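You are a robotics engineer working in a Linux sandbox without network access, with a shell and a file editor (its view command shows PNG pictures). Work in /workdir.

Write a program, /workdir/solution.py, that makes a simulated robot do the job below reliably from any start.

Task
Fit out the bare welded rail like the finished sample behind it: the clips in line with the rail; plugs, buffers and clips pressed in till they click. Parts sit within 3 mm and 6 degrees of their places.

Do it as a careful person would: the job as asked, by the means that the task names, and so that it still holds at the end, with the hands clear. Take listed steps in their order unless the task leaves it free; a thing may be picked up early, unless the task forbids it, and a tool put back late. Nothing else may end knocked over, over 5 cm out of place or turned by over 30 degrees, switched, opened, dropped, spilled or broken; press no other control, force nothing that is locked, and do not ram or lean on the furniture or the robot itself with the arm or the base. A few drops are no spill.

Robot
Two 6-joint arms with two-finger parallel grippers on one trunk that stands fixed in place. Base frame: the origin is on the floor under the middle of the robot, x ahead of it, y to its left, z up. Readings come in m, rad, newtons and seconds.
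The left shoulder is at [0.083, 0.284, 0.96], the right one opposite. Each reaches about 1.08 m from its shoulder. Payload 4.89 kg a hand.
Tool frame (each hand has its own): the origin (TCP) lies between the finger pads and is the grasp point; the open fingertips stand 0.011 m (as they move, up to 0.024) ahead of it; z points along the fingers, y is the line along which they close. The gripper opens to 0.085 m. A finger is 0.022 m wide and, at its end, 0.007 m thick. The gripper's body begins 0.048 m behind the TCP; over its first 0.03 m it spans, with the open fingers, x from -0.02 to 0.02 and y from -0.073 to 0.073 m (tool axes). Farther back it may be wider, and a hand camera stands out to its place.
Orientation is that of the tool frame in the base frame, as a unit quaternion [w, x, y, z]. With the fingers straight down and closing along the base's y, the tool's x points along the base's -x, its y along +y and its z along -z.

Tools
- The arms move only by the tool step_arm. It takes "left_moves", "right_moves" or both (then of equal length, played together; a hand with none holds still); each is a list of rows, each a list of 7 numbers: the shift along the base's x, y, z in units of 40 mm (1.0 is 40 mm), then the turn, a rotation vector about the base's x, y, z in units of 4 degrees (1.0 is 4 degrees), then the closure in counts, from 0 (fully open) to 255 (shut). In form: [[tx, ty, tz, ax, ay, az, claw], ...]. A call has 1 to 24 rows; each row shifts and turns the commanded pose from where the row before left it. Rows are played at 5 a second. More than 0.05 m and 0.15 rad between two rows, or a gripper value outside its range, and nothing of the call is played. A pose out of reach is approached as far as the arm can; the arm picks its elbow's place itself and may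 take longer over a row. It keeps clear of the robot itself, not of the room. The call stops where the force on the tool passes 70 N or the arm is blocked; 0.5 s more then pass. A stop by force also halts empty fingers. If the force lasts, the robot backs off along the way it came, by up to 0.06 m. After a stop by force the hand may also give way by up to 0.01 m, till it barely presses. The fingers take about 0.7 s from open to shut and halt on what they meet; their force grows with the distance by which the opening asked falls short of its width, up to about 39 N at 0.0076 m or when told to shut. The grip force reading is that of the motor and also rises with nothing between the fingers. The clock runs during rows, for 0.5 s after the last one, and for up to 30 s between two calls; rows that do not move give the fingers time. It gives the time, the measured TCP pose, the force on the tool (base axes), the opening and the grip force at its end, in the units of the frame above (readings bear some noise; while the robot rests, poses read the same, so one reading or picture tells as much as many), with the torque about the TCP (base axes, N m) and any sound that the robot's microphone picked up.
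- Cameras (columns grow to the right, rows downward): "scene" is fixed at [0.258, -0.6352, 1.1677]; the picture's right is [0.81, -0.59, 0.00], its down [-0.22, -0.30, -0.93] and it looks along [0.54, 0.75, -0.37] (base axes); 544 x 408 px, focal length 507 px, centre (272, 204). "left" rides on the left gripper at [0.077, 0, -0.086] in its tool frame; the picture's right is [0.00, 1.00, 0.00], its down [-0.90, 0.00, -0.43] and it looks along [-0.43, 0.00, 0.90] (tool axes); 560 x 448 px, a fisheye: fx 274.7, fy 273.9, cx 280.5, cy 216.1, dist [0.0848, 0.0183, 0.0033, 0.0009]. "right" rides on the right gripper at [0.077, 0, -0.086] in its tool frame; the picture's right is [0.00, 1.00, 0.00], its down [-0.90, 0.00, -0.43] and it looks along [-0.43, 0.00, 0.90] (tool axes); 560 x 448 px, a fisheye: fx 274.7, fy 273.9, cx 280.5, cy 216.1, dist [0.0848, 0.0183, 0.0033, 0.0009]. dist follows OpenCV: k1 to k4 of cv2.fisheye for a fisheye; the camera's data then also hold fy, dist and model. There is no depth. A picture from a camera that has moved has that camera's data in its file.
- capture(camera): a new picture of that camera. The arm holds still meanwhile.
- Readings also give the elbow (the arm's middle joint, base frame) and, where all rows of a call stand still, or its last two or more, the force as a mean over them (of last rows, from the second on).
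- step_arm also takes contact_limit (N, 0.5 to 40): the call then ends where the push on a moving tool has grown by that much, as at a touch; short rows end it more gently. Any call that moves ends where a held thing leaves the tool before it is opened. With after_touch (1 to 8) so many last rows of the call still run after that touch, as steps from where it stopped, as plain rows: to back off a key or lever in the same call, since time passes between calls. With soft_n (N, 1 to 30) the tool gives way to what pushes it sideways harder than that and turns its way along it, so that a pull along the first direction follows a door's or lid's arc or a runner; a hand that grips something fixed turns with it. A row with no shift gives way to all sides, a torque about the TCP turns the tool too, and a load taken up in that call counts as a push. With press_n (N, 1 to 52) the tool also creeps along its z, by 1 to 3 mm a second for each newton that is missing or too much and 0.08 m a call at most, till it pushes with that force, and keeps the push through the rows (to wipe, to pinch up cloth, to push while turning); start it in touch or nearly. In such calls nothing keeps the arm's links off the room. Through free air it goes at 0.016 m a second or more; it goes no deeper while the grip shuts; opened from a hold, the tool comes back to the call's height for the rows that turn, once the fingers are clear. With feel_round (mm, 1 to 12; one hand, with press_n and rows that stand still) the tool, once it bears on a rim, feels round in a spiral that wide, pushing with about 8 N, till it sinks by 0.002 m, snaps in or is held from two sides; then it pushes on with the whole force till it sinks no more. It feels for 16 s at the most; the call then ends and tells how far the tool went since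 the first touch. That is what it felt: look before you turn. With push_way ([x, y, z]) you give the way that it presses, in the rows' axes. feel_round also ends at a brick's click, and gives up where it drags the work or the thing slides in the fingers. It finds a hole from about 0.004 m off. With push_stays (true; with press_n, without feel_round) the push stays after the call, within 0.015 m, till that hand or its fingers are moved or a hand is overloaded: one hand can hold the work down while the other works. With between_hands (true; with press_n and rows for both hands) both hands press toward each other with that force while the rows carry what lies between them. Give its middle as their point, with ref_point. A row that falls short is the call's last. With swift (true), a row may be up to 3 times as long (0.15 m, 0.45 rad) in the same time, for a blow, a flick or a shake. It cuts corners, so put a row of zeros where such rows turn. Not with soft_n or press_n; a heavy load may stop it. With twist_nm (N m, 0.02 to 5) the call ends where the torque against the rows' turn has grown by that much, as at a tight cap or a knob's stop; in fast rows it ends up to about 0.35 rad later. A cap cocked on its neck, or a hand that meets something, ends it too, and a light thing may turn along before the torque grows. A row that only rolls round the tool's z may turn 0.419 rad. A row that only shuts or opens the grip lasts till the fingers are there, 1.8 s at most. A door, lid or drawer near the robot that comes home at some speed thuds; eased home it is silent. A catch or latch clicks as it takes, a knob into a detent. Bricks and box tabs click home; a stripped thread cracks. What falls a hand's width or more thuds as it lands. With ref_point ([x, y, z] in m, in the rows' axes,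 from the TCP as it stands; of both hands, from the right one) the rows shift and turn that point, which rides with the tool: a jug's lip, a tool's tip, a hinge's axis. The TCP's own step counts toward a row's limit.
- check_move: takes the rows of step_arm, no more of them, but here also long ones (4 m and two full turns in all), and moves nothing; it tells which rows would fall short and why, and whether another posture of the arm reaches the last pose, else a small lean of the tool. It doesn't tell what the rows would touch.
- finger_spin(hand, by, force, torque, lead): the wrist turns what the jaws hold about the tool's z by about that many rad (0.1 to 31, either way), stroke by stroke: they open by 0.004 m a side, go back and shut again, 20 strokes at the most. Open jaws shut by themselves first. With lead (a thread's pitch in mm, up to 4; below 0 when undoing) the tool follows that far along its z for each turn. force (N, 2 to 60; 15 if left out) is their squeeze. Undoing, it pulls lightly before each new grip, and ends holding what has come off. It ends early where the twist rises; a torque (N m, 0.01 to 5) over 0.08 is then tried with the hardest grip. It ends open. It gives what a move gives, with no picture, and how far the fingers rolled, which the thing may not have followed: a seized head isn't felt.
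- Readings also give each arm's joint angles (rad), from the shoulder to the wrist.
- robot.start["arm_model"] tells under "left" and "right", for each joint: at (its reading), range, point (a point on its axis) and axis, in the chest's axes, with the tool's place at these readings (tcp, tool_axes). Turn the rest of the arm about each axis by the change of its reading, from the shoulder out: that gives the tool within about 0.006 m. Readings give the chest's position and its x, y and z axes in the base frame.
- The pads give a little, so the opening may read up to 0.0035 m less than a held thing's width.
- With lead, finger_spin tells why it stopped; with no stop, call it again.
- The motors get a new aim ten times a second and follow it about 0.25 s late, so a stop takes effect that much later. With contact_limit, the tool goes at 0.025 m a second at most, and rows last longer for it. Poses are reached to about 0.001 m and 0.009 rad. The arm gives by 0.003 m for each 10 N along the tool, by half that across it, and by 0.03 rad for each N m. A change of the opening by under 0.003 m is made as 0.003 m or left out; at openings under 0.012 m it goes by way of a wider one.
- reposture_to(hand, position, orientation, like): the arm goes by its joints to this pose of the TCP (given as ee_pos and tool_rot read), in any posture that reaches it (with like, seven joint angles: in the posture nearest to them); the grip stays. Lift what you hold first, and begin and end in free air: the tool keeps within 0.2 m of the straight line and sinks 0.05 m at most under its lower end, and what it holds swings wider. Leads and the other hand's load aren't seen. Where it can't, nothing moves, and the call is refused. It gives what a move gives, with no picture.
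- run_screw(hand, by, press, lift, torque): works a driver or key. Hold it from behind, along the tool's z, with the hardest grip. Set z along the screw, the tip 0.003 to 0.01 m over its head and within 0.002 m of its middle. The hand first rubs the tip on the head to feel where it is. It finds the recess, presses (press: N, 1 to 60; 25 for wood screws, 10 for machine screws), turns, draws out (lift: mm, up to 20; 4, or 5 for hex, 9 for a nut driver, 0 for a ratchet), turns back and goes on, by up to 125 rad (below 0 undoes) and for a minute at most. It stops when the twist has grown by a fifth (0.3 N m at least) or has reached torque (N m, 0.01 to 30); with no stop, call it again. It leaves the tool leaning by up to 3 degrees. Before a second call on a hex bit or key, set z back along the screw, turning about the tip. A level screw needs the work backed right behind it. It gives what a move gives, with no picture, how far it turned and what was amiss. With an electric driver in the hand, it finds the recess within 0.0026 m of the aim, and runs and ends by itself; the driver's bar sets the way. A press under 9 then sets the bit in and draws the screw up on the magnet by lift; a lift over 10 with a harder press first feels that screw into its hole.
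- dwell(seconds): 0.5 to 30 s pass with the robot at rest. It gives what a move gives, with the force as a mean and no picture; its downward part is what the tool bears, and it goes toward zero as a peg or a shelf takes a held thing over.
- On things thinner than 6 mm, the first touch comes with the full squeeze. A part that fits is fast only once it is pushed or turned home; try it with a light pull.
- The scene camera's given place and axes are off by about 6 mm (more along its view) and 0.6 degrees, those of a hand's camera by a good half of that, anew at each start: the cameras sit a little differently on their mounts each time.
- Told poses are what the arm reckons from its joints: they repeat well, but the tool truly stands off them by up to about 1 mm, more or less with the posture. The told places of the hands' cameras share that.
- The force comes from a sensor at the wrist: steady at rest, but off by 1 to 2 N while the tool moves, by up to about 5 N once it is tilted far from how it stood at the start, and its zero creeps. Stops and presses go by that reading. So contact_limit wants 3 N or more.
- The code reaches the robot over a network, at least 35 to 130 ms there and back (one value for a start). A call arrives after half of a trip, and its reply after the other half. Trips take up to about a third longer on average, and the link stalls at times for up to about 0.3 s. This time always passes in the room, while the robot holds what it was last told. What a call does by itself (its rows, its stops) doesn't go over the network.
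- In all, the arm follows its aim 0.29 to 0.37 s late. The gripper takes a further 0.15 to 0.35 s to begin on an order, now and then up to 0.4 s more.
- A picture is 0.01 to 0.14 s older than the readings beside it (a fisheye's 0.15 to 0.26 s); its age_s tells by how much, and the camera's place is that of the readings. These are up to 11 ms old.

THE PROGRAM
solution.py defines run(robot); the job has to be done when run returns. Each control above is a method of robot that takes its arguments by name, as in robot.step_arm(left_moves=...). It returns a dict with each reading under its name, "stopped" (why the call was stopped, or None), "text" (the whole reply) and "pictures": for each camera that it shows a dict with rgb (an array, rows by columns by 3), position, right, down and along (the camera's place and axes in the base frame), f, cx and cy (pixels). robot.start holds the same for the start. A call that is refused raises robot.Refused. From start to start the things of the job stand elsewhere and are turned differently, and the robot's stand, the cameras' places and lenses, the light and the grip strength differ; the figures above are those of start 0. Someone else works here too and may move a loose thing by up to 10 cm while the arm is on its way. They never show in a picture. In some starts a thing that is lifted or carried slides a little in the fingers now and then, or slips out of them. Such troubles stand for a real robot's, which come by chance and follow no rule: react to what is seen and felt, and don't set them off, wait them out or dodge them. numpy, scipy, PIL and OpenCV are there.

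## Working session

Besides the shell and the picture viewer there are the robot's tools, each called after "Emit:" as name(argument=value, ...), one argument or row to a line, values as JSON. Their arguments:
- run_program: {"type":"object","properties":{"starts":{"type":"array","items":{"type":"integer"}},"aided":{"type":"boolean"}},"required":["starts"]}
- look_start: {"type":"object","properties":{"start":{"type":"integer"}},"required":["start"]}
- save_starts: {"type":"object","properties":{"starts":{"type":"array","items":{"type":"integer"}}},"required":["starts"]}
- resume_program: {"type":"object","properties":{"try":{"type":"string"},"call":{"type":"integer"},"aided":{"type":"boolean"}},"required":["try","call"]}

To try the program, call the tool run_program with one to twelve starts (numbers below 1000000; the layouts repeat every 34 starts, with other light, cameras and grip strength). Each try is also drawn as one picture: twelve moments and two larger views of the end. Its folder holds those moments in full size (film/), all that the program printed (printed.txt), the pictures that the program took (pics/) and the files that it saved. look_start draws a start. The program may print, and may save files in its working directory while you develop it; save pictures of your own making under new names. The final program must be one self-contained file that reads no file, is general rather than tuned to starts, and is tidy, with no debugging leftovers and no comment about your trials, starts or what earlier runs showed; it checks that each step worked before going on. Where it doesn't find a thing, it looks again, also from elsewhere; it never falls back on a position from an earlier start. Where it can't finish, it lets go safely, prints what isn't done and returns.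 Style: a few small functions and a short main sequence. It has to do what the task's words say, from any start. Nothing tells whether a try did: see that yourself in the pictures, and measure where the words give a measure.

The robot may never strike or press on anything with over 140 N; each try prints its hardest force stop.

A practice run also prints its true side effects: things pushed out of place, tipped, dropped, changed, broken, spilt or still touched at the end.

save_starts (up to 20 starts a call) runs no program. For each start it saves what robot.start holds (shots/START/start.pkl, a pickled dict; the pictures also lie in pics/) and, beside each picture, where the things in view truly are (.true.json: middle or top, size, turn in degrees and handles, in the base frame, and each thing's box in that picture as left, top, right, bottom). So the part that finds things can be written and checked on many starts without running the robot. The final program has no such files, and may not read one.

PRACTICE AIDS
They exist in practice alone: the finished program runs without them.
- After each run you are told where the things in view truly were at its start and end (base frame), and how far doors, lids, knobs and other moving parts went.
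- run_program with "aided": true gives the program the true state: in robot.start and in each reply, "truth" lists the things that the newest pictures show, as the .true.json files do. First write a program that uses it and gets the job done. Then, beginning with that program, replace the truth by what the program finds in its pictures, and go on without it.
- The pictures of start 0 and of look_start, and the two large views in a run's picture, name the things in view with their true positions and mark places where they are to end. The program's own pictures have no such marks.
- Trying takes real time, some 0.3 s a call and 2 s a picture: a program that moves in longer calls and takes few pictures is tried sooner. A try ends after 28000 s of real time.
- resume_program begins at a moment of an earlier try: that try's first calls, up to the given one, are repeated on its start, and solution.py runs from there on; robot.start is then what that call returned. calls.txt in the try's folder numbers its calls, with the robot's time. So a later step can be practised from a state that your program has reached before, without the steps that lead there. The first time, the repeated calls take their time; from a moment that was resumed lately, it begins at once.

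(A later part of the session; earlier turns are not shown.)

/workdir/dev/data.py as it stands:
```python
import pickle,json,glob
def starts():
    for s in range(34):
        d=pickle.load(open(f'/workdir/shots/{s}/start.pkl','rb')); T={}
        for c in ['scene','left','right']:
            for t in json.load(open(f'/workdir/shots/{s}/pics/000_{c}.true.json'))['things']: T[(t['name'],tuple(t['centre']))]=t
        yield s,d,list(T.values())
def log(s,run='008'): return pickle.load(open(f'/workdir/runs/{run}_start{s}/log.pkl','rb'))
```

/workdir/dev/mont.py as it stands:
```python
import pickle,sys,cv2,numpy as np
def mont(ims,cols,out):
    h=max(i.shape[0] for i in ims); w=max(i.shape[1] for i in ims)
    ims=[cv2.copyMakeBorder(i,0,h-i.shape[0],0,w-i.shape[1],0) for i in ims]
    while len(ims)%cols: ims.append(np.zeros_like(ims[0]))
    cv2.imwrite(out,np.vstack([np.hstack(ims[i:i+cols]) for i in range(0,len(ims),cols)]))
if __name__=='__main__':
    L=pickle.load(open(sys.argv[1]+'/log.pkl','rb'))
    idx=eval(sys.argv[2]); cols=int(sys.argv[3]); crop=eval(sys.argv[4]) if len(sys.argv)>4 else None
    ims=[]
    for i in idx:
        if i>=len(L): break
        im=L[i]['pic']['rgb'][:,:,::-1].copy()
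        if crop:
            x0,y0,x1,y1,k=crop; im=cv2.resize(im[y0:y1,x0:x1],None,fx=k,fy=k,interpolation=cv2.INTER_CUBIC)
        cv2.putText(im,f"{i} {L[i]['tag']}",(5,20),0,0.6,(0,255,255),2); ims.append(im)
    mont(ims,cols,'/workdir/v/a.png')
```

Emit:
run_program(
  starts=[102,116,119,133,113,124],
  aided=false,
)

```text
start 102: the program ran to its end; ended at 638 s after 378 calls; force stops 0; side effects: none; picture: runs/018_start102/film.png
truly, at the start (base frame, m): welded rail middle [0.93, 0.092, 0.79], turned 101.0 degrees; collar bush middle [0.882, -0.151, 0.763], turned -55.0 degrees; collar bush middle [0.723, 0.162, 0.763], turned -54.0 degrees; tube plug middle [0.721, -0.323, 0.751], turned -160.0 degrees; rubber buffer middle [0.772, 0.039, 0.751], turned -125.0 degrees; cable clip middle [0.786, 0.285, 0.763], turned -66.0 degrees; tube plug middle [0.757, -0.192, 0.751], turned 114.0 degrees; rubber buffer middle [0.753, 0.116, 0.751], turned 93.0 degrees; cable clip middle [0.806, 0.239, 0.763], turned -66.0 degrees; bush block middle [0.75, -0.05, 0.761], turned -90.0 degrees; clip block middle [0.776, 0.308, 0.749], turned -66.0 degrees
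truly, at the end (base frame, m): welded rail middle [0.93, 0.091, 0.79], turned 101.0 degrees; collar bush middle [0.943, 0.026, 0.767], turned -41.0 degrees; collar bush middle [0.908, 0.199, 0.767], turned -117.0 degrees; tube plug middle [0.963, -0.075, 0.813], turned -169.0 degrees; rubber buffer middle [0.917, 0.156, 0.784], turned -148.0 degrees; cable clip middle [0.952, -0.017, 0.785], turned -79.0 degrees; tube plug middle [0.897, 0.258, 0.838], turned 101.0 degrees; rubber buffer middle [0.934, 0.07, 0.784], turned -112.0 degrees; cable clip middle [0.926, 0.113, 0.785], turned -78.0 degrees
[378] The rail is fitted out like the sample.
[378] END t=638 cpu=105

start 116: the program ran to its end; ended at 541 s after 301 calls; force stops 0; side effects: none; picture: runs/018_start116/film.png
truly, at the start (base frame, m): welded rail middle [0.939, -0.022, 0.79], turned -95.0 degrees; collar bush middle [0.857, -0.007, 0.763], turned 129.0 degrees; collar bush middle [0.824, -0.293, 0.763], turned -135.0 degrees; tube plug middle [0.839, -0.182, 0.751], turned -134.0 degrees; rubber buffer middle [0.786, 0.283, 0.751], turned 11.0 degrees; cable clip middle [0.755, 0.1, 0.763], turned -91.0 degrees; tube plug middle [0.77, -0.416, 0.751], turned 65.0 degrees; rubber buffer middle [0.788, 0.033, 0.754], turned 18.0 degrees; cable clip middle [0.859, -0.112, 0.749], turned 59.0 degrees; bush block middle [0.75, -0.15, 0.761], turned -90.0 degrees; clip block middle [0.755, 0.125, 0.749], turned -91.0 degrees
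truly, at the end (base frame, m): welded rail middle [0.938, -0.022, 0.79], turned -94.0 degrees; collar bush middle [0.944, 0.043, 0.767], turned 89.0 degrees; collar bush middle [0.93, -0.132, 0.767], turned 179.0 degrees; tube plug middle [0.925, -0.192, 0.838], turned 175.0 degrees; rubber buffer middle [0.933, -0.088, 0.784], turned 179.0 degrees; cable clip middle [0.937, -0.044, 0.785], turned -95.0 degrees; tube plug middle [0.951, 0.147, 0.813], turned 86.0 degrees; rubber buffer middle [0.94, 0.0, 0.784], turned 74.0 degrees; cable clip middle [0.947, 0.087, 0.785], turned 85.0 degrees
[301] The rail is fitted out like the sample.
[301] END t=541 cpu=71

start 119: the program ran to its end; ended at 549 s after 284 calls; force stops 0; side effects: none; picture: runs/018_start119/film.png
truly, at the start (base frame, m): welded rail middle [1.051, 0.066, 0.79], turned -113.0 degrees; collar bush middle [0.807, 0.126, 0.763], turned 162.0 degrees; collar bush middle [0.878, -0.314, 0.763], turned -173.0 degrees; tube plug middle [0.851, -0.017, 0.751], turned -161.0 degrees; rubber buffer middle [0.788, 0.242, 0.751], turned 114.0 degrees; cable clip middle [0.889, 0.172, 0.763], turned -79.0 degrees; tube plug middle [0.908, -0.235, 0.751], turned 91.0 degrees; rubber buffer middle [0.889, 0.049, 0.751], turned -76.0 degrees; cable clip middle [0.899, 0.123, 0.763], turned -79.0 degrees; bush block middle [0.85, -0.15, 0.761], turned -90.0 degrees; clip block middle [0.884, 0.196, 0.749], turned -79.0 degrees
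truly, at the end (base frame, m): welded rail middle [1.05, 0.067, 0.79], turned -113.0 degrees; collar bush middle [1.076, 0.128, 0.767], turned 156.0 degrees; collar bush middle [1.008, -0.034, 0.767], turned -175.0 degrees; tube plug middle [0.985, -0.09, 0.838], turned 157.0 degrees; rubber buffer middle [1.025, 0.006, 0.784], turned 157.0 degrees; cable clip middle [1.042, 0.047, 0.785], turned -113.0 degrees; tube plug middle [1.115, 0.224, 0.813], turned 67.0 degrees; rubber buffer middle [1.059, 0.088, 0.784], turned 124.0 degrees; cable clip middle [1.092, 0.169, 0.785], turned -113.0 degrees
[284] The rail is fitted out like the sample.
[284] END t=549 cpu=90

start 133: the program ran to its end; ended at 2470 s after 849 calls; force stops 1, the hardest at 78 N; side effects: tr buffer1 on the floor; tr bush1 on the floor; picture: runs/018_start133/film.png
truly, at the start (base frame, m): welded rail middle [0.824, 0.006, 0.79], turned 177.0 degrees; collar bush middle [0.658, -0.212, 0.763], turned 143.0 degrees; collar bush middle [0.881, -0.175, 0.763], turned 138.0 degrees; tube plug middle [0.865, -0.088, 0.751], turned -171.0 degrees; rubber buffer middle [0.607, 0.257, 0.751], turned -50.0 degrees; cable clip middle [0.827, 0.168, 0.749], turned -21.0 degrees; tube plug middle [0.693, -0.311, 0.751], turned -5.0 degrees; rubber buffer middle [0.901, 0.139, 0.751], turned 21.0 degrees; cable clip middle [0.811, 0.102, 0.749], turned 115.0 degrees; bush block middle [0.7, -0.1, 0.761], turned -90.0 degrees; clip block middle [0.7, 0.2, 0.749], turned -90.0 degrees
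truly, at the end (base frame, m): welded rail middle [0.844, -0.247, 0.774], turned -165.0 degrees; collar bush middle [0.686, -0.347, 0.75], turned -168.0 degrees; collar bush middle [0.487, -0.075, 0.011], turned -53.0 degrees; tube plug middle [1.014, -0.224, 0.776], turned -165.0 degrees; cable clip middle [0.758, -0.338, 0.749], turned -49.0 degrees; tube plug middle [0.692, -0.337, 0.778], turned 15.0 degrees
[44] Trouble: missed the plug
[225] Trouble: the left arm did not arrive: stopped in row 10 (left hand): t
[281] Trouble: the buffer was stopped on the way down
[324] Trouble: the left arm did not arrive: stopped in row 11 (left hand): t
[347] Trouble: the buffer was stopped on the way down
[374] Trouble: the buffer was stopped on the way down
[401] Trouble: the buffer was stopped on the way down
[425] Trouble: the right arm did not arrive: stopped in row 9 (right hand): 
[458] Trouble: the rail has moved
[488] Trouble: the rail has moved
[527] Trouble: the rail has moved
[570] Trouble: missed the buffer
[620] Trouble: the buffer has not gone home
[651] Trouble: the rail has moved
[680] Trouble: the buffer is no longer where it was
[732] Trouble: the right arm did not arrive: None
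[763] Trouble: the right arm did not arrive: None
[782] Trouble: the bush is no longer where it was
[807] Trouble: the buffer is no longer where it was
[827] Trouble: the buffer is no longer where it was
[849] Not done: bush, buffer, bush
[849] END t=2470 cpu=786

start 113: the program ran to its end; ended at 521 s after 275 calls; force stops 0; side effects: none; picture: runs/018_start113/film.png
truly, at the start (base frame, m): welded rail middle [0.852, 0.011, 0.79], turned -91.0 degrees; collar bush middle [0.938, 0.108, 0.763], turned 27.0 degrees; collar bush middle [0.769, -0.13, 0.763], turned -132.0 degrees; tube plug middle [0.766, -0.228, 0.751], turned 73.0 degrees; rubber buffer middle [0.775, 0.221, 0.751], turned -5.0 degrees; cable clip middle [0.678, 0.159, 0.763], turned -86.0 degrees; tube plug middle [0.747, -0.413, 0.751], turned 90.0 degrees; rubber buffer middle [0.783, -0.026, 0.751], turned 159.0 degrees; cable clip middle [0.759, 0.164, 0.749], turned 109.0 degrees; clip block middle [0.676, 0.184, 0.749], turned -86.0 degrees; bush block middle [0.7, -0.1, 0.761], turned -90.0 degrees
truly, at the end (base frame, m): welded rail middle [0.852, 0.01, 0.79], turned -91.0 degrees; collar bush middle [0.853, 0.076, 0.767], turned -16.0 degrees; collar bush middle [0.851, -0.1, 0.767], turned -59.0 degrees; tube plug middle [0.854, 0.18, 0.813], turned 89.0 degrees; rubber buffer middle [0.852, 0.032, 0.784], turned 167.0 degrees; cable clip middle [0.851, -0.012, 0.785], turned -91.0 degrees; tube plug middle [0.85, -0.16, 0.838], turned 89.0 degrees; rubber buffer middle [0.851, -0.056, 0.784], turned -164.0 degrees; cable clip middle [0.853, 0.12, 0.785], turned 89.0 degrees
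[275] The rail is fitted out like the sample.
[275] END t=521 cpu=84

start 124: the program ran to its end; ended at 523 s after 294 calls; force stops 0; side effects: none; picture: runs/018_start124/film.png
truly, at the start (base frame, m): welded rail middle [0.855, 0.061, 0.79], turned 96.0 degrees; collar bush middle [1.024, 0.006, 0.763], turned -62.0 degrees; collar bush middle [0.676, -0.064, 0.763], turned 31.0 degrees; tube plug middle [0.713, -0.179, 0.751], turned 161.0 degrees; rubber buffer middle [0.749, 0.415, 0.751], turned 67.0 degrees; cable clip middle [0.75, 0.225, 0.763], turned -90.0 degrees; tube plug middle [0.755, -0.336, 0.751], turned 177.0 degrees; rubber buffer middle [0.914, 0.361, 0.751], turned 175.0 degrees; cable clip middle [0.75, 0.175, 0.763], turned -90.0 degrees; bush block middle [0.75, -0.05, 0.761], turned -90.0 degrees; clip block middle [0.75, 0.25, 0.749], turned -90.0 degrees
truly, at the end (base frame, m): welded rail middle [0.854, 0.06, 0.79], turned 96.0 degrees; collar bush middle [0.862, -0.005, 0.767], turned -9.0 degrees; collar bush middle [0.843, 0.169, 0.767], turned -22.0 degrees; tube plug middle [0.837, 0.229, 0.838], turned -174.0 degrees; rubber buffer middle [0.847, 0.126, 0.784], turned -41.0 degrees; cable clip middle [0.852, 0.082, 0.785], turned -84.0 degrees; tube plug middle [0.872, -0.109, 0.813], turned -174.0 degrees; rubber buffer middle [0.856, 0.038, 0.784], turned -117.0 degrees; cable clip middle [0.865, -0.049, 0.785], turned -84.0 degrees
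[204] Trouble: the left arm did not arrive: stopped in row 3 (left hand): th
[294] The rail is fitted out like the sample.
[294] END t=523 cpu=72
```

```bash
cd /workdir; cat runs/018_start133/trace.txt | cut -c1-230 | head -120; cat dev/tr.sh dev/pv.py
```

```text
[14 35s] sighted [0, 1, 2, 3, 4, 5] [823.8   4.3 779.7] 177.5 
[14 35s] surveyed stand rail bush block clip block bush bush buffer buffer plug plug clip clip | plugNone plugNone clip0 bush1 buffer2 clip3 buffer4 bush5
[16 43s] hover plug [ 692.2 -312.   751.2] tilt 0 x 86 
[16 43s] move right cost 0.0 pick az -4 lean -0 -> [170.   0.  60.] [653.9  11.8] az -3 lean -0 short 0.0
[19 51s] gripped w 40.0 off [ 0.2 -0.2 -0.1] f [0.7 0.7 0.7]
[22 56s] sighted [1, 2, 3] [822.8   5.  779.9] 177.5  HELD 
[29 66s] peck [0. 0.] depth 11.8 off [0.5 0.6] f [1.3 0.2 0.4] tq [1. 9. 0.]
[32 69s] pressed [-2.8 -2.8 21.5] click True
[38 79s] hover plug [866.2 -88.4 751.2] tilt 0 x 99 
[38 79s] move right cost 1.8 pick az -261 lean 45 -> [-170.    0.   35.] [992.7  -2.2] az -2 lean 45 short 0.0
[44 99s] gripped w 0.0 off [ 0.2  0.5 -0.2] f [ 1.2 -1.   0.5]
Trouble: missed the plug
[52 121s] sighted [0, 1, 2, 3, 4, 5] [820.3   5.2 779.5] 178.2 
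[55 134s] hover plug [ 952.2 -138.9  751.2] tilt 0 x 100 
[55 134s] move right cost 1.5 pick az 10 lean 45 -> [-170.    0.   35.] [990.3  -0.3] az -2 lean 45 short 0.0
[61 143s] gripped w 40.0 off [-0.3 -0.   0.5] f [0.8 1.9 1. ]
[64 147s] sighted [] [820.3   5.2 779.5] 178.2  HELD 
[71 156s] peck [0. 0.] depth -0.7 off [-0.5  0.2] f [0.8 2.  1.7] tq [-26.   6. -24.]
[77 163s] peck [-1.4  0. ] depth -0.6 off [0.7 0.3] f [0.9 1.6 1. ] tq [-22.   4. -19.]
[80 167s] peck [1.4 0. ] depth 11.4 off [0.1 0.1] f [0.9 2.1 1.1] tq [-27.  16. -26.]
[88 176s] pressed [ 1.4  0.7 41.3] click True
[97 196s] hover clip [827.3 169.4 749. ] tilt 90 x -20 
[97 196s] move left cost 1.1 pick az -110 lean -45 -> [22.  0.  0.] [798.3   5.9] az -92 lean 45 short 3.6
[103 209s] gripped w 22.0 off [ 0.5  0.3 -0. ] f [1.  1.1 0.1]
[106 216s] sighted [0, 1, 2, 3, 4, 5] [820.6   5.6 779.5] 178.7  HELD 
[112 224s] peck [0. 0.] depth 6.6 off [ 0.1 -0.2] f [ 0.5 -0.6 -0.8] tq [-7. 10. -6.]
[121 237s] gripped w 22.0 off [0.6 0.4 0.1] f [ 0.2  0.4 -0.1]
[125 241s] pressed [-1.4  0.2 25.6] click True
[133 260s] hover clip [810.7 101.6 749. ] tilt 90 x 115 
[133 260s] move right cost 4.3 pick az 25 lean 24 -> None [ 760. -400.] az 60 lean 24 short 0.0
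[139 271s] gripped w 22.0 off [-0.1 -0.2 -0.5] f [0.1 0.8 0.5]
[147 286s] hover clip [ 762.4 -396.4  749. ] tilt 90 x 150 
[147 286s] move right cost 3.0 pick az 60 lean -37 -> [-110.   -0.   -0.] [930.6   3. ] az 89 lean 53 short 3.6
[152 296s] gripped w 22.0 off [-0.2  0.   0. ] f [ 1.2 -0.2 -0.4]
[156 304s] sighted [0, 1, 2, 4] [821.1   5.7 779.2] 178.2  HELD 
[163 314s] peck [0. 0.] depth 6.7 off [-0.1  0.1] f [ 0.9 -0.9  1.4] tq [-8.  5. 10.]
[175 338s] gripped w 18.4 off [0.  0.2 0.7] f [ 1.9  1.5 -0.9]
[178 342s] pressed [-2.6  0.8 17.2] click True
[184 353s] hover buffer [605.9 257.6 751. ] tilt 90 x 41 
[186 357s] hover buffer [605.8 257.8 751. ] tilt 90 x 40 
[186 357s] move left cost 2.2 pick az -50 lean -37 -> [66.  0.  0.] [755.2   7.8] az -62 lean 53 short 5.0
[191 366s] gripped w 20.8 off [ 0.2 -0.1  0. ] f [-0.7  0.   1. ]
[194 372s] sighted [1, 2, 4, 5] [819.5   5.7 778.9] 178.9  HELD 
[201 382s] peck [0. 0.] depth 4.8 off [0.2 0.4] f [ 2.1  2.7 -0.4] tq [-13.  16. -23.]
[210 402s] touch right az 14 lean -0 height 3.2
[213 405s] pressed [-4.6 -0.5 20.9] click True
[218 420s] hover buffer [900.3 137.7 751. ] tilt 90 x 111 
[218 420s] move left cost 3.5 pick az 21 lean 24 -> None [ 800. -120.] az -60 lean 24 short 0.0
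[223 431s] gripped w 20.8 off [ 0.1 -0.1  0.2] f [ 1.   0.5 -0.9]
[225 434s] STOP/HEARD stopped in row 10 (left hand): the held thing left the tool; the commanded pose is now the measured one None
Trouble: the left arm did not arrive: stopped in row 10 (left hand): the held thing left the tool; the commanded pose is now the measured one
[232 461s] sighted [] [775.3   2.6 780. ] -179.7 
[235 483s] hover buffer [885.6  46.5 753.2] tilt 180 x -9 
[235 483s] move left cost 13.5 pick az -90 lean 0 -> None [800. 320.] az -75 lean 0 short 0.0
[241 508s] gripped w 20.8 off [-0.9  0.2 -0.3] f [-0.2 -0.1  0.1]
[249 522s] hover buffer [800.9 318.  753.6] tilt 120 x -174 
[252 534s] hover buffer [801.1 319.1 753.2] tilt 180 x 0 
[255 553s] hover buffer [800.1 319.2 753.2] tilt 180 x -10 
[255 553s] move left cost 4.4 pick az 5 lean 45 -> None [680. 400.] az -240 lean -45 short 6.1
[258 560s] gripped w 20.8 off [-0.4 -0.1 -0. ] f [2.1 1.5 0.1]
[267 580s] hover buffer [691.6 378.1 753.2] tilt 180 x -7 
[269 588s] hover buffer [691.2 372.9 751. ] tilt 90 x -175 
[269 588s] move left cost 2.2 pick az -265 lean -37 -> [-22.  -0.  -0.] [797.3   2.7] az -90 lean 53 short 5.0
[275 600s] gripped w 20.8 off [0.8 0.  0.5] f [ 0.2  0.5 -0.2]
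[279 611s] sighted [] [775.3   2.6 780. ] -179.7  HELD 
Trouble: the buffer was stopped on the way down
[295 646s] sighted [] [775.3   2.6 780. ] -179.7 
[298 661s] hover buffer [690.5 376.9 753.2] tilt 180 x -9 
[300 669s] hover buffer [690.9 379.5 753.2] tilt 180 x -7 
[300 669s] move left cost 4.6 pick az -82 lean -53 -> None [800. 240.] az 60 lean 37 short 4.5
[306 679s] gripped w 20.4 off [0.  0.2 0.3] f [-0.3  2.   0.3]
[316 704s] hover buffer [801.7 242.6 751. ] tilt 90 x 150 
[316 704s] move left cost 2.3 pick az -120 lean 37 -> [-22.  -0.  -0.] [797.3   2.7] az 75 lean -53 short 5.0
[322 716s] gripped w 20.4 off [-0.7  0.6  0.6] f [-0.1  0.6  0.8]
[324 720s] STOP/HEARD stopped in row 11 (left hand): the held thing left the tool; the commanded pose is now the measured one None
Trouble: the left arm did not arrive: stopped in row 11 (left hand): the held thing left the tool; the commanded pose is now the measured one
[331 740s] sighted [] [775.3   2.6 780. ] -179.7 
[334 756s] hover buffer [768.7 231.7 751. ] tilt 90 x 12 
[336 763s] hover buffer [769.3 231.5 751. ] tilt 90 x 12 
[336 763s] move left cost 2.2 pick az -258 lean 37 -> [-22.  -0.  -0.] [797.3   2.7] az 75 lean -53 short 5.0
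[342 781s] gripped w 20.4 off [0.2 0.3 0.1] f [-0.5  1.7  1.5]
[345 788s] sighted [] [775.3   2.6 780. ] -179.7  HELD 
Trouble: the buffer was stopped on the way down
[360 834s] sighted [] [709.4   5.3 780. ] -179.4 
[363 854s] hover buffer [768.4 234.4 751. ] tilt 90 x 12 
[363 854s] move left cost 2.1 pick az -78 lean -37 -> [-22.  -0.  -0.] [731.4   5.6] az -89 lean 53 short 5.0
[369 864s] gripped w 20.4 off [-0.9  0.4 -0.1] f [-0.8  0.7  1.4]
[372 870s] sighted [] [709.4   5.3 780. ] -179.4  HELD 
Trouble: the buffer was stopped on the way down
[387 907s] sighted [] [709.4   5.3 780. ] -179.4 
[389 917s] hover buffer [770.2 232.1 751. ] tilt 90 x 13 
[389 917s] move right cost 3.2 pick az -257 lean 37 -> [-22.  -0.  -0.] [731.4   5.6] az -74 lean -53 short 5.0
[395 928s] gripped w 20.4 off [ 0.  -0.2  0.5] f [ 1.4 -0.8  0.9]
[399 940s] sighted [] [709.4   5.3 780. ] -179.4  HELD 
Trouble: the buffer was stopped on the way down
[404 955s] STOP/HEARD stopped in row 19 (right hand): the held thing left the tool; the commanded pose is now the measured one None
[412 985s] sighted [] [709.4   5.3 780. ] -179.4 
[414 1014s] hover buffer [752.6   7.4 782.8] tilt 0 x -3 
[417 1041s] hover buffer [753.1   6.6 782.8] tilt 0 x 1 
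[417 1041s] move right cost 6.2 pick az 15 lean -0 -> None [ 800. -120.] az 15 lean -0 short 0.0
[423 1065s] gripped w 21.6 off [ 0.5  0.2 -0.5] f [0.3 1.1 1.2]
[425 1068s] STOP/HEARD stopped in row 9 (right hand): the force on the tool passed its limit at 78 N (the readings are from after the stop); the commanded pose is now the measured one None
Trouble: the right arm did not arrive: stopped in row 9 (right hand): the force on the tool passed its limit at 78 N (the readings are from after the stop); the commanded pose is now the measured one
[428 1079s] STOP/HEARD None pop, thud
[432 1097s] sighted [] [709.4   5.3 780. ] -179.4 
[438 1122s] sighted [] [ 548.6 -130.3  780. ] 93.2 
[448 1157s] hover buffer [831.9 130.1 751. ] tilt 90 x -107 
[448 1157s] move left cost 1.1 pick az -17 lean 37 -> [-22.  -0.  -0.] [ 549.8 -152.3] az -132 lean -53 short 5.0
[454 1168s] gripped w 20.4 off [-0.   0.1  0.5] f [ 1.3  1.1 -0.3]
Trouble: the rail has moved
[460 1183s] STOP/HEARD stopped in row 21 (left hand): the held thing left the tool; the commanded pose is now the measured one None
[468 1204s] sighted [] [ 548.6 -130.3  780. ] 93.2 
[479 1238s] hover buffer [784.1  60.4 751. ] tilt 90 x -144 
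[479 1238s] move left cost 1.3 pick az -234 lean -37 -> [-22.  -0.  -0.] [ 549.8 -152.3] az 48 lean 53 short 5.0
[485 1251s] gripped w 20.4 off [-0.7  0.3  0.7] f [ 1.   0.2 -0.7]
Trouble: the rail has moved
[501 1289s] sighted [] [ 548.6 -130.3  780. ] 93.2 
[518 1349s] hover buffer [785.2  61.1 751. ] tilt 90 x -145 
[518 1349s] move right cost 1.8 pick az -235 lean -37 -> [-22.  -0.  -0.] [ 549.8 -152.3] az 48 lean 53 short 5.0
[524 1363s] gripped w 20.4 off [ 0.3  1.  -0.2] f [0.6 1.1 0.1]
#!/bin/bash
# tr.sh RUN from to
awk -v a=$2 -v b=$3 '{ if (match($0,/^\[[0-9]+/)) c=substr($0,2,RLENGTH-1)+0; if (c>=a && c<=b) print }' /workdir/runs/$1/trace.txt | grep -v "gripped\|surveyed" | sed 's/ tq .*//; s/; the commanded.*//; s/  */ /g' | cut -c1-150 | awk '/peck/{n++; if(n>3)next} !/peck/{n=0} {print}'
# pv.py RUNDIR:call ... : pictures of runs by call number
from lib import *
ims=[]
for a in sys.argv[1:]:
    r,cs=a.split(':'); L=pickle.load(open(f'/workdir/runs/{r}/log.pkl','rb'))
    for c in cs.split(','):
        l=min((l for l in L if l['cam'] and l['tag']!='start'),key=lambda l:abs(int(l['tag'])-int(c))); im=l['pic']['rgb'][...,::-1].copy(); cv2.putText(im,r[4:]+' '+l['tag']+' '+l['cam'],(5,20),0,.6,(0,255,255),1); ims.append(im)
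mont(ims,3,'../v/a.png')
```

View /workdir/runs/018_start133/film.png

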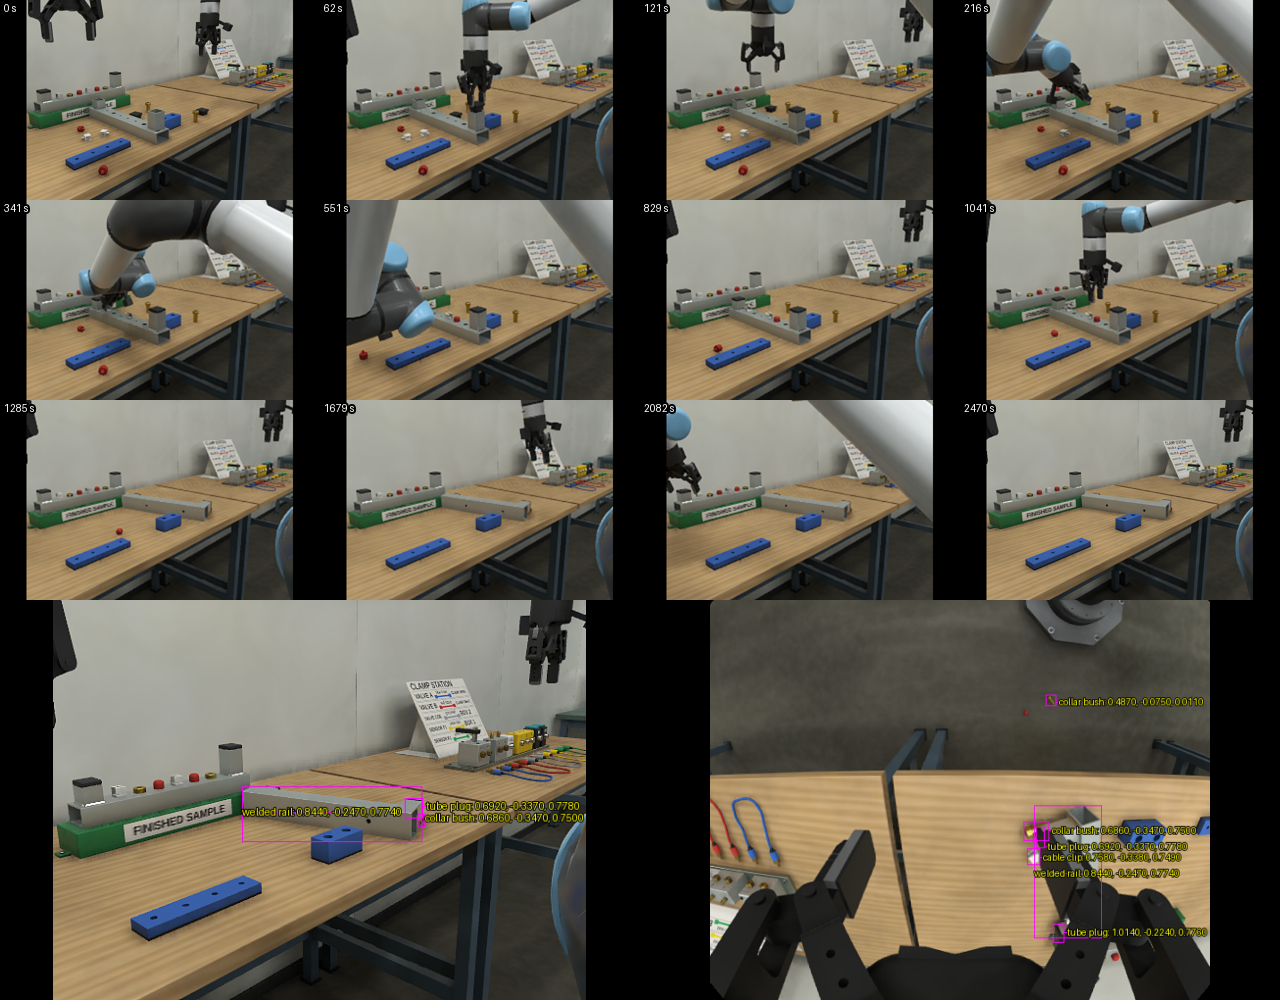

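```bash
cd /workdir/dev; python3 pv.py 018_start133:64,194,229,232,279,295; cat cases.py lib.py; sed -n 120,200p ../runs/018_start133/trace.txt | cut -c1-170
```

```text
# logged pictures with a bench built from truth
from lib import *
KIND={'tube plug':PLUG,'collar bush':BUSH,'rubber buffer':BUFFER,'cable clip':CLIP}
ORDER=[CLIP,BUSH,BUFFER,CLIP,BUFFER,BUSH]
def railof(T):
    k=[t for t in T if t['name']=='welded rail']
    return k and Thing(RAIL,frame([*k[0]['centre'][:2],.78])@turn(k[0]['yaw']*DEG*UP))
def load(f):
    L=[l for l in pickle.load(open(f,'rb')) if l['cam'] and l['tag']!='start']
    return L,{h:calib([l for l in L if int(l['tag'])<13],h) for h in('left','right')}
def scene(l):
    """bench (rail, stand, filled seats), loose parts as (truth, local mm, held)"""
    r=railof(l['truth'])
    if not r: return None,None
    b=Bench(); b.things=[r]; b.seats=[Seat(PLUG,m) for m in MOUTHS]+[Seat(k,HOLES[i]*X,i) for i,k in enumerate(ORDER)]
    loose=[]; tcp=np.array(l['read'][l['cam']+'_ee_pos'])
    for t in l['truth']:
        if t['name'] in KIND:
            k=KIND[t['name']]; p=apply(np.linalg.inv(r.pose),np.array(t['centre']))
            s=[s for s in b.seats if s.kind is k and t['tilt']<4 and np.linalg.norm(p-s.place-k.middle)<.004]
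            if s: s[0].filled=True
            else: loose.append((t,p*1000,np.linalg.norm(tcp-t['centre'])<.035))
        elif 'stand' in t['name']: b.things.append(Thing(STAND,frame([*t['centre'][:2],TABLE+.048])@turn(t['yaw']*DEG*UP)))
    return b,loose
import sys,glob,pickle,time,json
for f in sorted(glob.glob('/workdir/src/[a-y]_*.py')): exec(compile(open(f).read(),f,'exec'))
import data
from mont import mont
np.set_printoptions(suppress=True,precision=2,linewidth=170)
def toolof(r,h):
    q=r[h+'_tool_rot']; return frame(r[h+'_ee_pos'],Rotation.from_quat([*q[1:],q[0]]).as_matrix())
def viewof(l,mount=np.eye(4)):
    h=l['cam']; return View(l['pic'],toolof(l['read'],h),l['read'][h+'_grip_width'],mount)
def startview(s,h,mount=np.eye(4)):
    d=pickle.load(open(f'/workdir/shots/{s}/start.pkl','rb')); return View(d['pictures'][h],toolof(d,h),d[h+'_grip_width'],mount)
def mvec(m): return np.r_[m[:3,3]*1000,Rotation.from_matrix(m[:3,:3]).as_rotvec()*1000]
def calib(L,h):
    L=[l for l in L if l['cam']==h and l['read'][h+'_grip_width']>.08]
    l=dict(L[0]); l['pic']=dict(l['pic'],rgb=np.max([k['pic']['rgb'] for k in L],0)); return calibrate(viewof(l),.085)
NAME={'plug':'tube plug','bush':'collar bush','buffer':'rubber buffer','clip':'cable clip','rail':'welded rail'}
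def match(t,T):
    n=NAME.get(t.kind.name,t.kind.name); c=[k for k in T if k['name']==n]
    if not c: return None,None
    k=min(c,key=lambda k:np.linalg.norm(np.array(k['centre'])-t.middle())); return k,(t.middle()-k['centre'])*1000
def tilt(t): return np.degrees(np.arccos(np.clip(t.pose[2,2],-1,1)))
def yawof(t):
    a=t.pose[:3,0] if abs(t.pose[2,0])<.5 and not(t.kind is BUFFER) else t.pose[:3,2]; return np.degrees(bearing(a))
def draw(v,things,k=1):
    im=cv2.resize(v.rgb[...,::-1].astype(np.uint8),None,fx=k,fy=k,interpolation=cv2.INTER_CUBIC)
    for t in things:
        for s in t.solids():
            if np.ptp(s,axis=0).max()>.06 and len(s)==8:
                for a in range(8):
                    for b in range(a):
                        if bin(a^b).count('1')==1: cv2.polylines(im,[((v.project(np.linspace(s[a],s[b],12))+.5)*k-.5).round().astype(np.int32)],False,(0,255,255),1)
            else: cv2.polylines(im,[cv2.convexHull((((v.project(s)+.5)*k-.5)*16).round().astype(np.int32))],True,(0,255,0),1,cv2.LINE_AA,4)
    return im
def report(b,T):
    out=[]
    for t in b.things:
        k,e=match(t,T)
        if k is None: out.append(f"{t.kind.name} {t.pose[:3,3]} {yawof(t):.0f}"); continue
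        per={'plug':90,'bush':1e-9,'buffer':360,'rail':360}.get(t.kind.name,180); dy=(yawof(t)-k['yaw']+per/2)%per-per/2
        out.append(f"{t.kind.name} {np.linalg.norm(e):.1f}"+(f" y{dy:.0f}" if abs(dy)>4 else '')+(f" T{tilt(t):.0f}/{k['tilt']}" if abs(tilt(t)-k['tilt'])>15 else ''))
    return '; '.join(out)
[524 1363s] gripped w 20.4 off [ 0.3  1.  -0.2] f [0.6 1.1 0.1]
Trouble: the rail has moved
[529 1376s] STOP/HEARD stopped in row 19 (right hand): the held thing left the tool; the commanded pose is now the measured one thud
[537 1397s] sighted [] [ 548.6 -130.3  780. ] 93.2 
[551 1452s] hover buffer [736.6 214.9 753.2] tilt 180 x -0 
[551 1452s] move left cost 5.4 pick az -0 lean 24 -> None [800. -80.] az -270 lean -49 short 6.4
[557 1464s] gripped w 20.4 off [-0.7 -0.2 -0.8] f [ 1.1  0.9 -0.7]
[566 1487s] hover buffer [801.  -79.3 751. ] tilt 90 x 0 
[568 1500s] hover buffer [801.2 -79.7 751. ] tilt 90 x 1 
[568 1500s] move right cost 1.3 pick az -269 lean 37 -> [-22.  -0.  -0.] [ 549.8 -152.3] az -117 lean -53 short 5.0
[570 1511s] gripped w 32.0 off [ 0.6  0.1 15.5] f [-0.4  0.6  4.3]
Trouble: missed the buffer
[578 1533s] sighted [] [ 548.6 -130.3  780. ] 93.2 
[594 1591s] hover buffer [799.9 -78.1 751. ] tilt 90 x 1 
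[594 1591s] move right cost 1.6 pick az -89 lean -37 -> [-22.  -0.  -0.] [ 549.8 -152.3] az -237 lean 53 short 5.0
[600 1605s] gripped w 20.4 off [-0.2 -0.2  0.1] f [ 0.5 -0.8  1.4]
[604 1617s] sighted [] [ 548.6 -130.3  780. ] 93.2  HELD 
[611 1627s] peck [0. 0.] depth 6.0 off [-0.2  0.3] f [ 0.5 -2.   1.5] tq [ 4.  0. -6.]
[612 1628s] STOP/HEARD None thud
[613 1629s] STOP/HEARD None thud
[619 1646s] touch left az -27 lean -0 height -9.4
Trouble: the buffer has not gone home
[631 1674s] sighted [] [ 548.6 -130.3  780. ] 93.2 
[645 1717s] hover bush [ 897.5 -240.8  750.4] tilt 82 x 15 
[645 1717s] move right cost 2.1 pick az -75 lean -37 -> [-66.  -0.  -0.] [ 552.2 -196.2] az -42 lean 45 short 9.1
[648 1730s] gripped w 24.0 off [ 0.2 -0.3  0.1] f [ 1.3 -1.7  1.5]
Trouble: the rail has moved
[664 1769s] sighted [] [ 548.6 -130.3  780. ] 93.2 
Trouble: the buffer is no longer where it was
[686 1864s] sighted [] [ 548.6 -130.3  780. ] 93.2 
[698 1904s] hover bush [ 898.1 -242.9  750.4] tilt 82 x 15 
[698 1904s] move right cost 2.2 pick az -255 lean 37 -> [-66.  -0.  -0.] [ 552.2 -196.2] az -267 lean -45 short 9.1
[704 1926s] gripped w 24.0 off [-0.4  0.3 -0.5] f [ 1.1 -0.9  1.6]
[707 1932s] sighted [] [ 548.6 -130.3  780. ] 93.2  HELD 
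[714 1943s] peck [0. 0.] depth 27.4 off [-0.   0.1] f [ 0.4 -0.3 -0.6] tq [-2.  3. -6.]
[715 1945s] STOP/HEARD None thud
[731 2020s] hover buffer [ 776.2 -244.2  753.6] tilt 120 x -173 
[731 2020s] move right cost 2.4 pick az -83 lean 12 -> None [ 800. -400.] az -60 lean -18 short 0.0
Trouble: the right arm did not arrive: None
[738 2046s] sighted [] [ 548.6 -130.3  780. ] 93.2 
[762 2136s] hover buffer [ 776.2 -243.3  753.6] tilt 120 x -164 
[762 2136s] move right cost 2.8 pick az -254 lean -24 -> None [ 880. -280.] az -240 lean 6 short 0.0
Trouble: the right arm did not arrive: None
[769 2158s] sighted [] [ 548.6 -130.3  780. ] 93.2 
Trouble: the bush is no longer where it was
[789 2222s] sighted [] [ 548.6 -130.3  780. ] 93.2 
Trouble: the buffer is no longer where it was
[813 2322s] sighted [] [ 548.6 -130.3  780. ] 93.2 
Trouble: the buffer is no longer where it was
[833 2402s] sighted [] [ 548.6 -130.3  780. ] 93.2 
Not done: bush, buffer, bush
END t=2470 cpu=786
```

View /workdir/v/a.png

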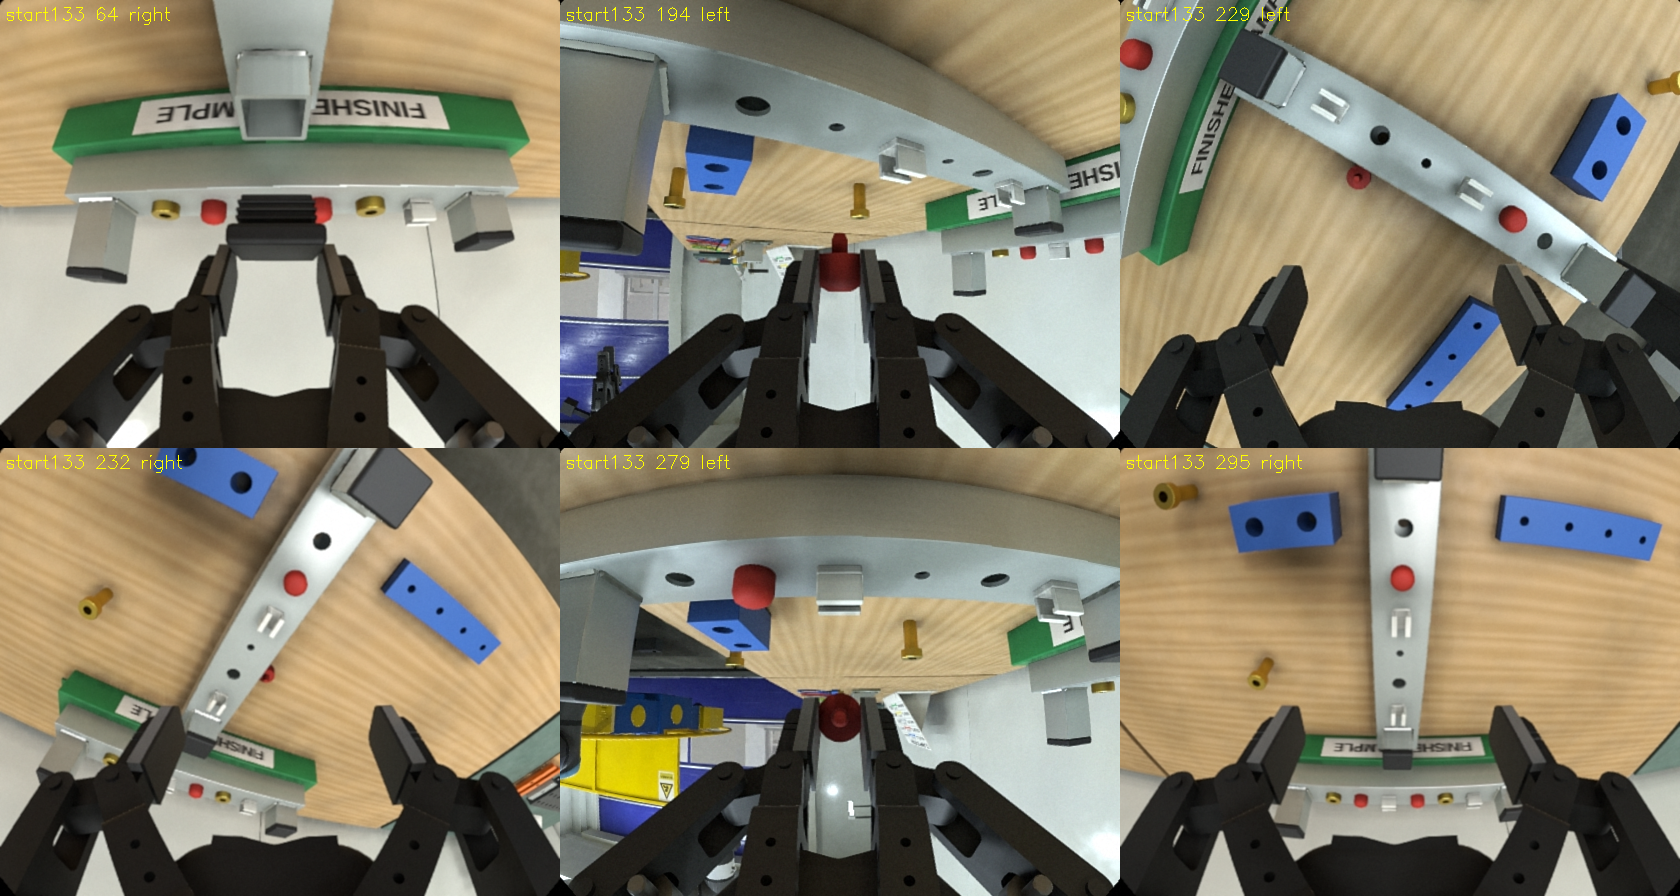

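```bash
cd /workdir/runs; sed -n 420,430p 018_start133/calls.txt | cut -c1-400; ls 018_start133; echo; for d in 01[0-8]_*; do n=$(grep -c "held thing left" $d/trace.txt); [ $n -gt 0 ] && echo $d $(grep -B3 "STOP/HEARD.*held thing left" $d/trace.txt | grep -o "gripped w [0-9.]*\|in row [0-9]*" | tr '\n' ' '); done
```

```text
420 1060.9 s step_arm
421 1062.0 s step_arm
422 1063.1 s step_arm
423 1064.6 s step_arm
424 1065.7 s step_arm
425 1067.9 s step_arm
426 1073.6 s step_arm
427 1074.9 s step_arm
428 1078.7 s step_arm
429 1078.8 s capture
430 1092.2 s step_arm
calls.txt
film
film.png
log.pkl
pics
printed.txt
solution.py
trace.txt

017_start82 gripped w 20.8 in row 4 gripped w 20.4 in row 15
017_start86 gripped w 22.0 in row 4 gripped w 24.4 in row 5
017_start93 gripped w 24.8 in row 2
018_start124 gripped w 20.7 in row 3
018_start133 gripped w 20.8 in row 10 gripped w 20.4 in row 11 gripped w 20.4 in row 19 gripped w 20.4 in row 21 gripped w 20.4 in row 19grep: 010_start12/trace.txt: No such file or directory
bash: [: -gt: unary operator expected
grep: 010_start13/trace.txt: No such file or directory
bash: [: -gt: unary operator expected
grep: 010_start14/trace.txt: No such file or directory
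bash: [: -gt: unary operator expected
grep: 010_start15/trace.txt: No such file or directory
bash: [: -gt: unary operator expected
grep: 010_start16/trace.txt: No such file or directory
bash: [: -gt: unary operator expected
grep: 010_start17/trace.txt: No such file or directory
bash: [: -gt: unary operator expected
grep: 010_start18/trace.txt: No such file or directory
bash: [: -gt: unary operator expected
grep: 010_start19/trace.txt: No such file or directory
bash: [: -gt: unary operator expected
grep: 010_start20/trace.txt: No such file or directory
bash: [: -gt: unary operator expected
grep: 010_start21/trace.txt: No such file or directory
bash: [: -gt: unary operator expected
grep: 010_start22/trace.txt: No such file or directory
bash: [: -gt: unary operator expected
grep: 011_start23/trace.txt: No such file or directory
bash: [: -gt: unary operator expected
grep: 011_start24/trace.txt: No such file or directory
bash: [: -gt: unary operator expected
grep: 011_start25/trace.txt: No such file or directory
bash: [: -gt: unary operator expected
grep: 011_start26/trace.txt: No such file or directory
bash: [: -gt: unary operator expected
grep: 011_start27/trace.txt: No such file or directory
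bash: [: -gt: unary operator expected
grep: 011_start28/trace.txt: No such file or directory
bash: [: -gt: unary operator expected
grep: 011_start29/trace.txt: No such file or directory
bash: [: -gt: unary operator expected
grep: 011_start30/trace.txt: No such file or directory
bash: [: -gt: unary operator expected
grep: 011_start31/trace.txt: No such file or directory
bash: [: -gt: unary operator expected
grep: 011_start32/trace.txt: No such file or directory
bash: [: -gt: unary operator expected
grep: 011_start33/trace.txt: No such file or directory
bash: [: -gt: unary operator expected
grep: 012_start0/trace.txt: No such file or directory
bash: [: -gt: unary operator expected
grep: 012_start12/trace.txt: No such file or directory
bash: [: -gt: unary operator expected
grep: 012_start19/trace.txt: No such file or directory
bash: [: -gt: unary operator expected
grep: 012_start23/trace.txt: No such file or directory
bash: [: -gt: unary operator expected
grep: 012_start5/trace.txt: No such file or directory
bash: [: -gt: unary operator expected
grep: 012_start8/trace.txt: No such file or directory
bash: [: -gt: unary operator expected
grep: 013_start37/trace.txt: No such file or directory
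bash: [: -gt: unary operator expected
grep: 013_start41/trace.txt: No such file or directory
bash: [: -gt: unary operator expected
grep: 013_start43/trace.txt: No such file or directory
bash: [: -gt: unary operator expected
grep: 013_start45/trace.txt: No such file or directory
bash: [: -gt: unary operator expected
grep: 013_start48/trace.txt: No such file or directory
bash: [: -gt: unary operator expected
grep: 013_start51/trace.txt: No such file or directory
bash: [: -gt: unary operator expected
grep: 014_start37/trace.txt: No such file or directory
bash: [: -gt: unary operator expected
grep: 015_start37/trace.txt: No such file or directory
bash: [: -gt: unary operator expected
grep: 016_start37/trace.txt: No such file or directory
bash: [: -gt: unary operator expected
```

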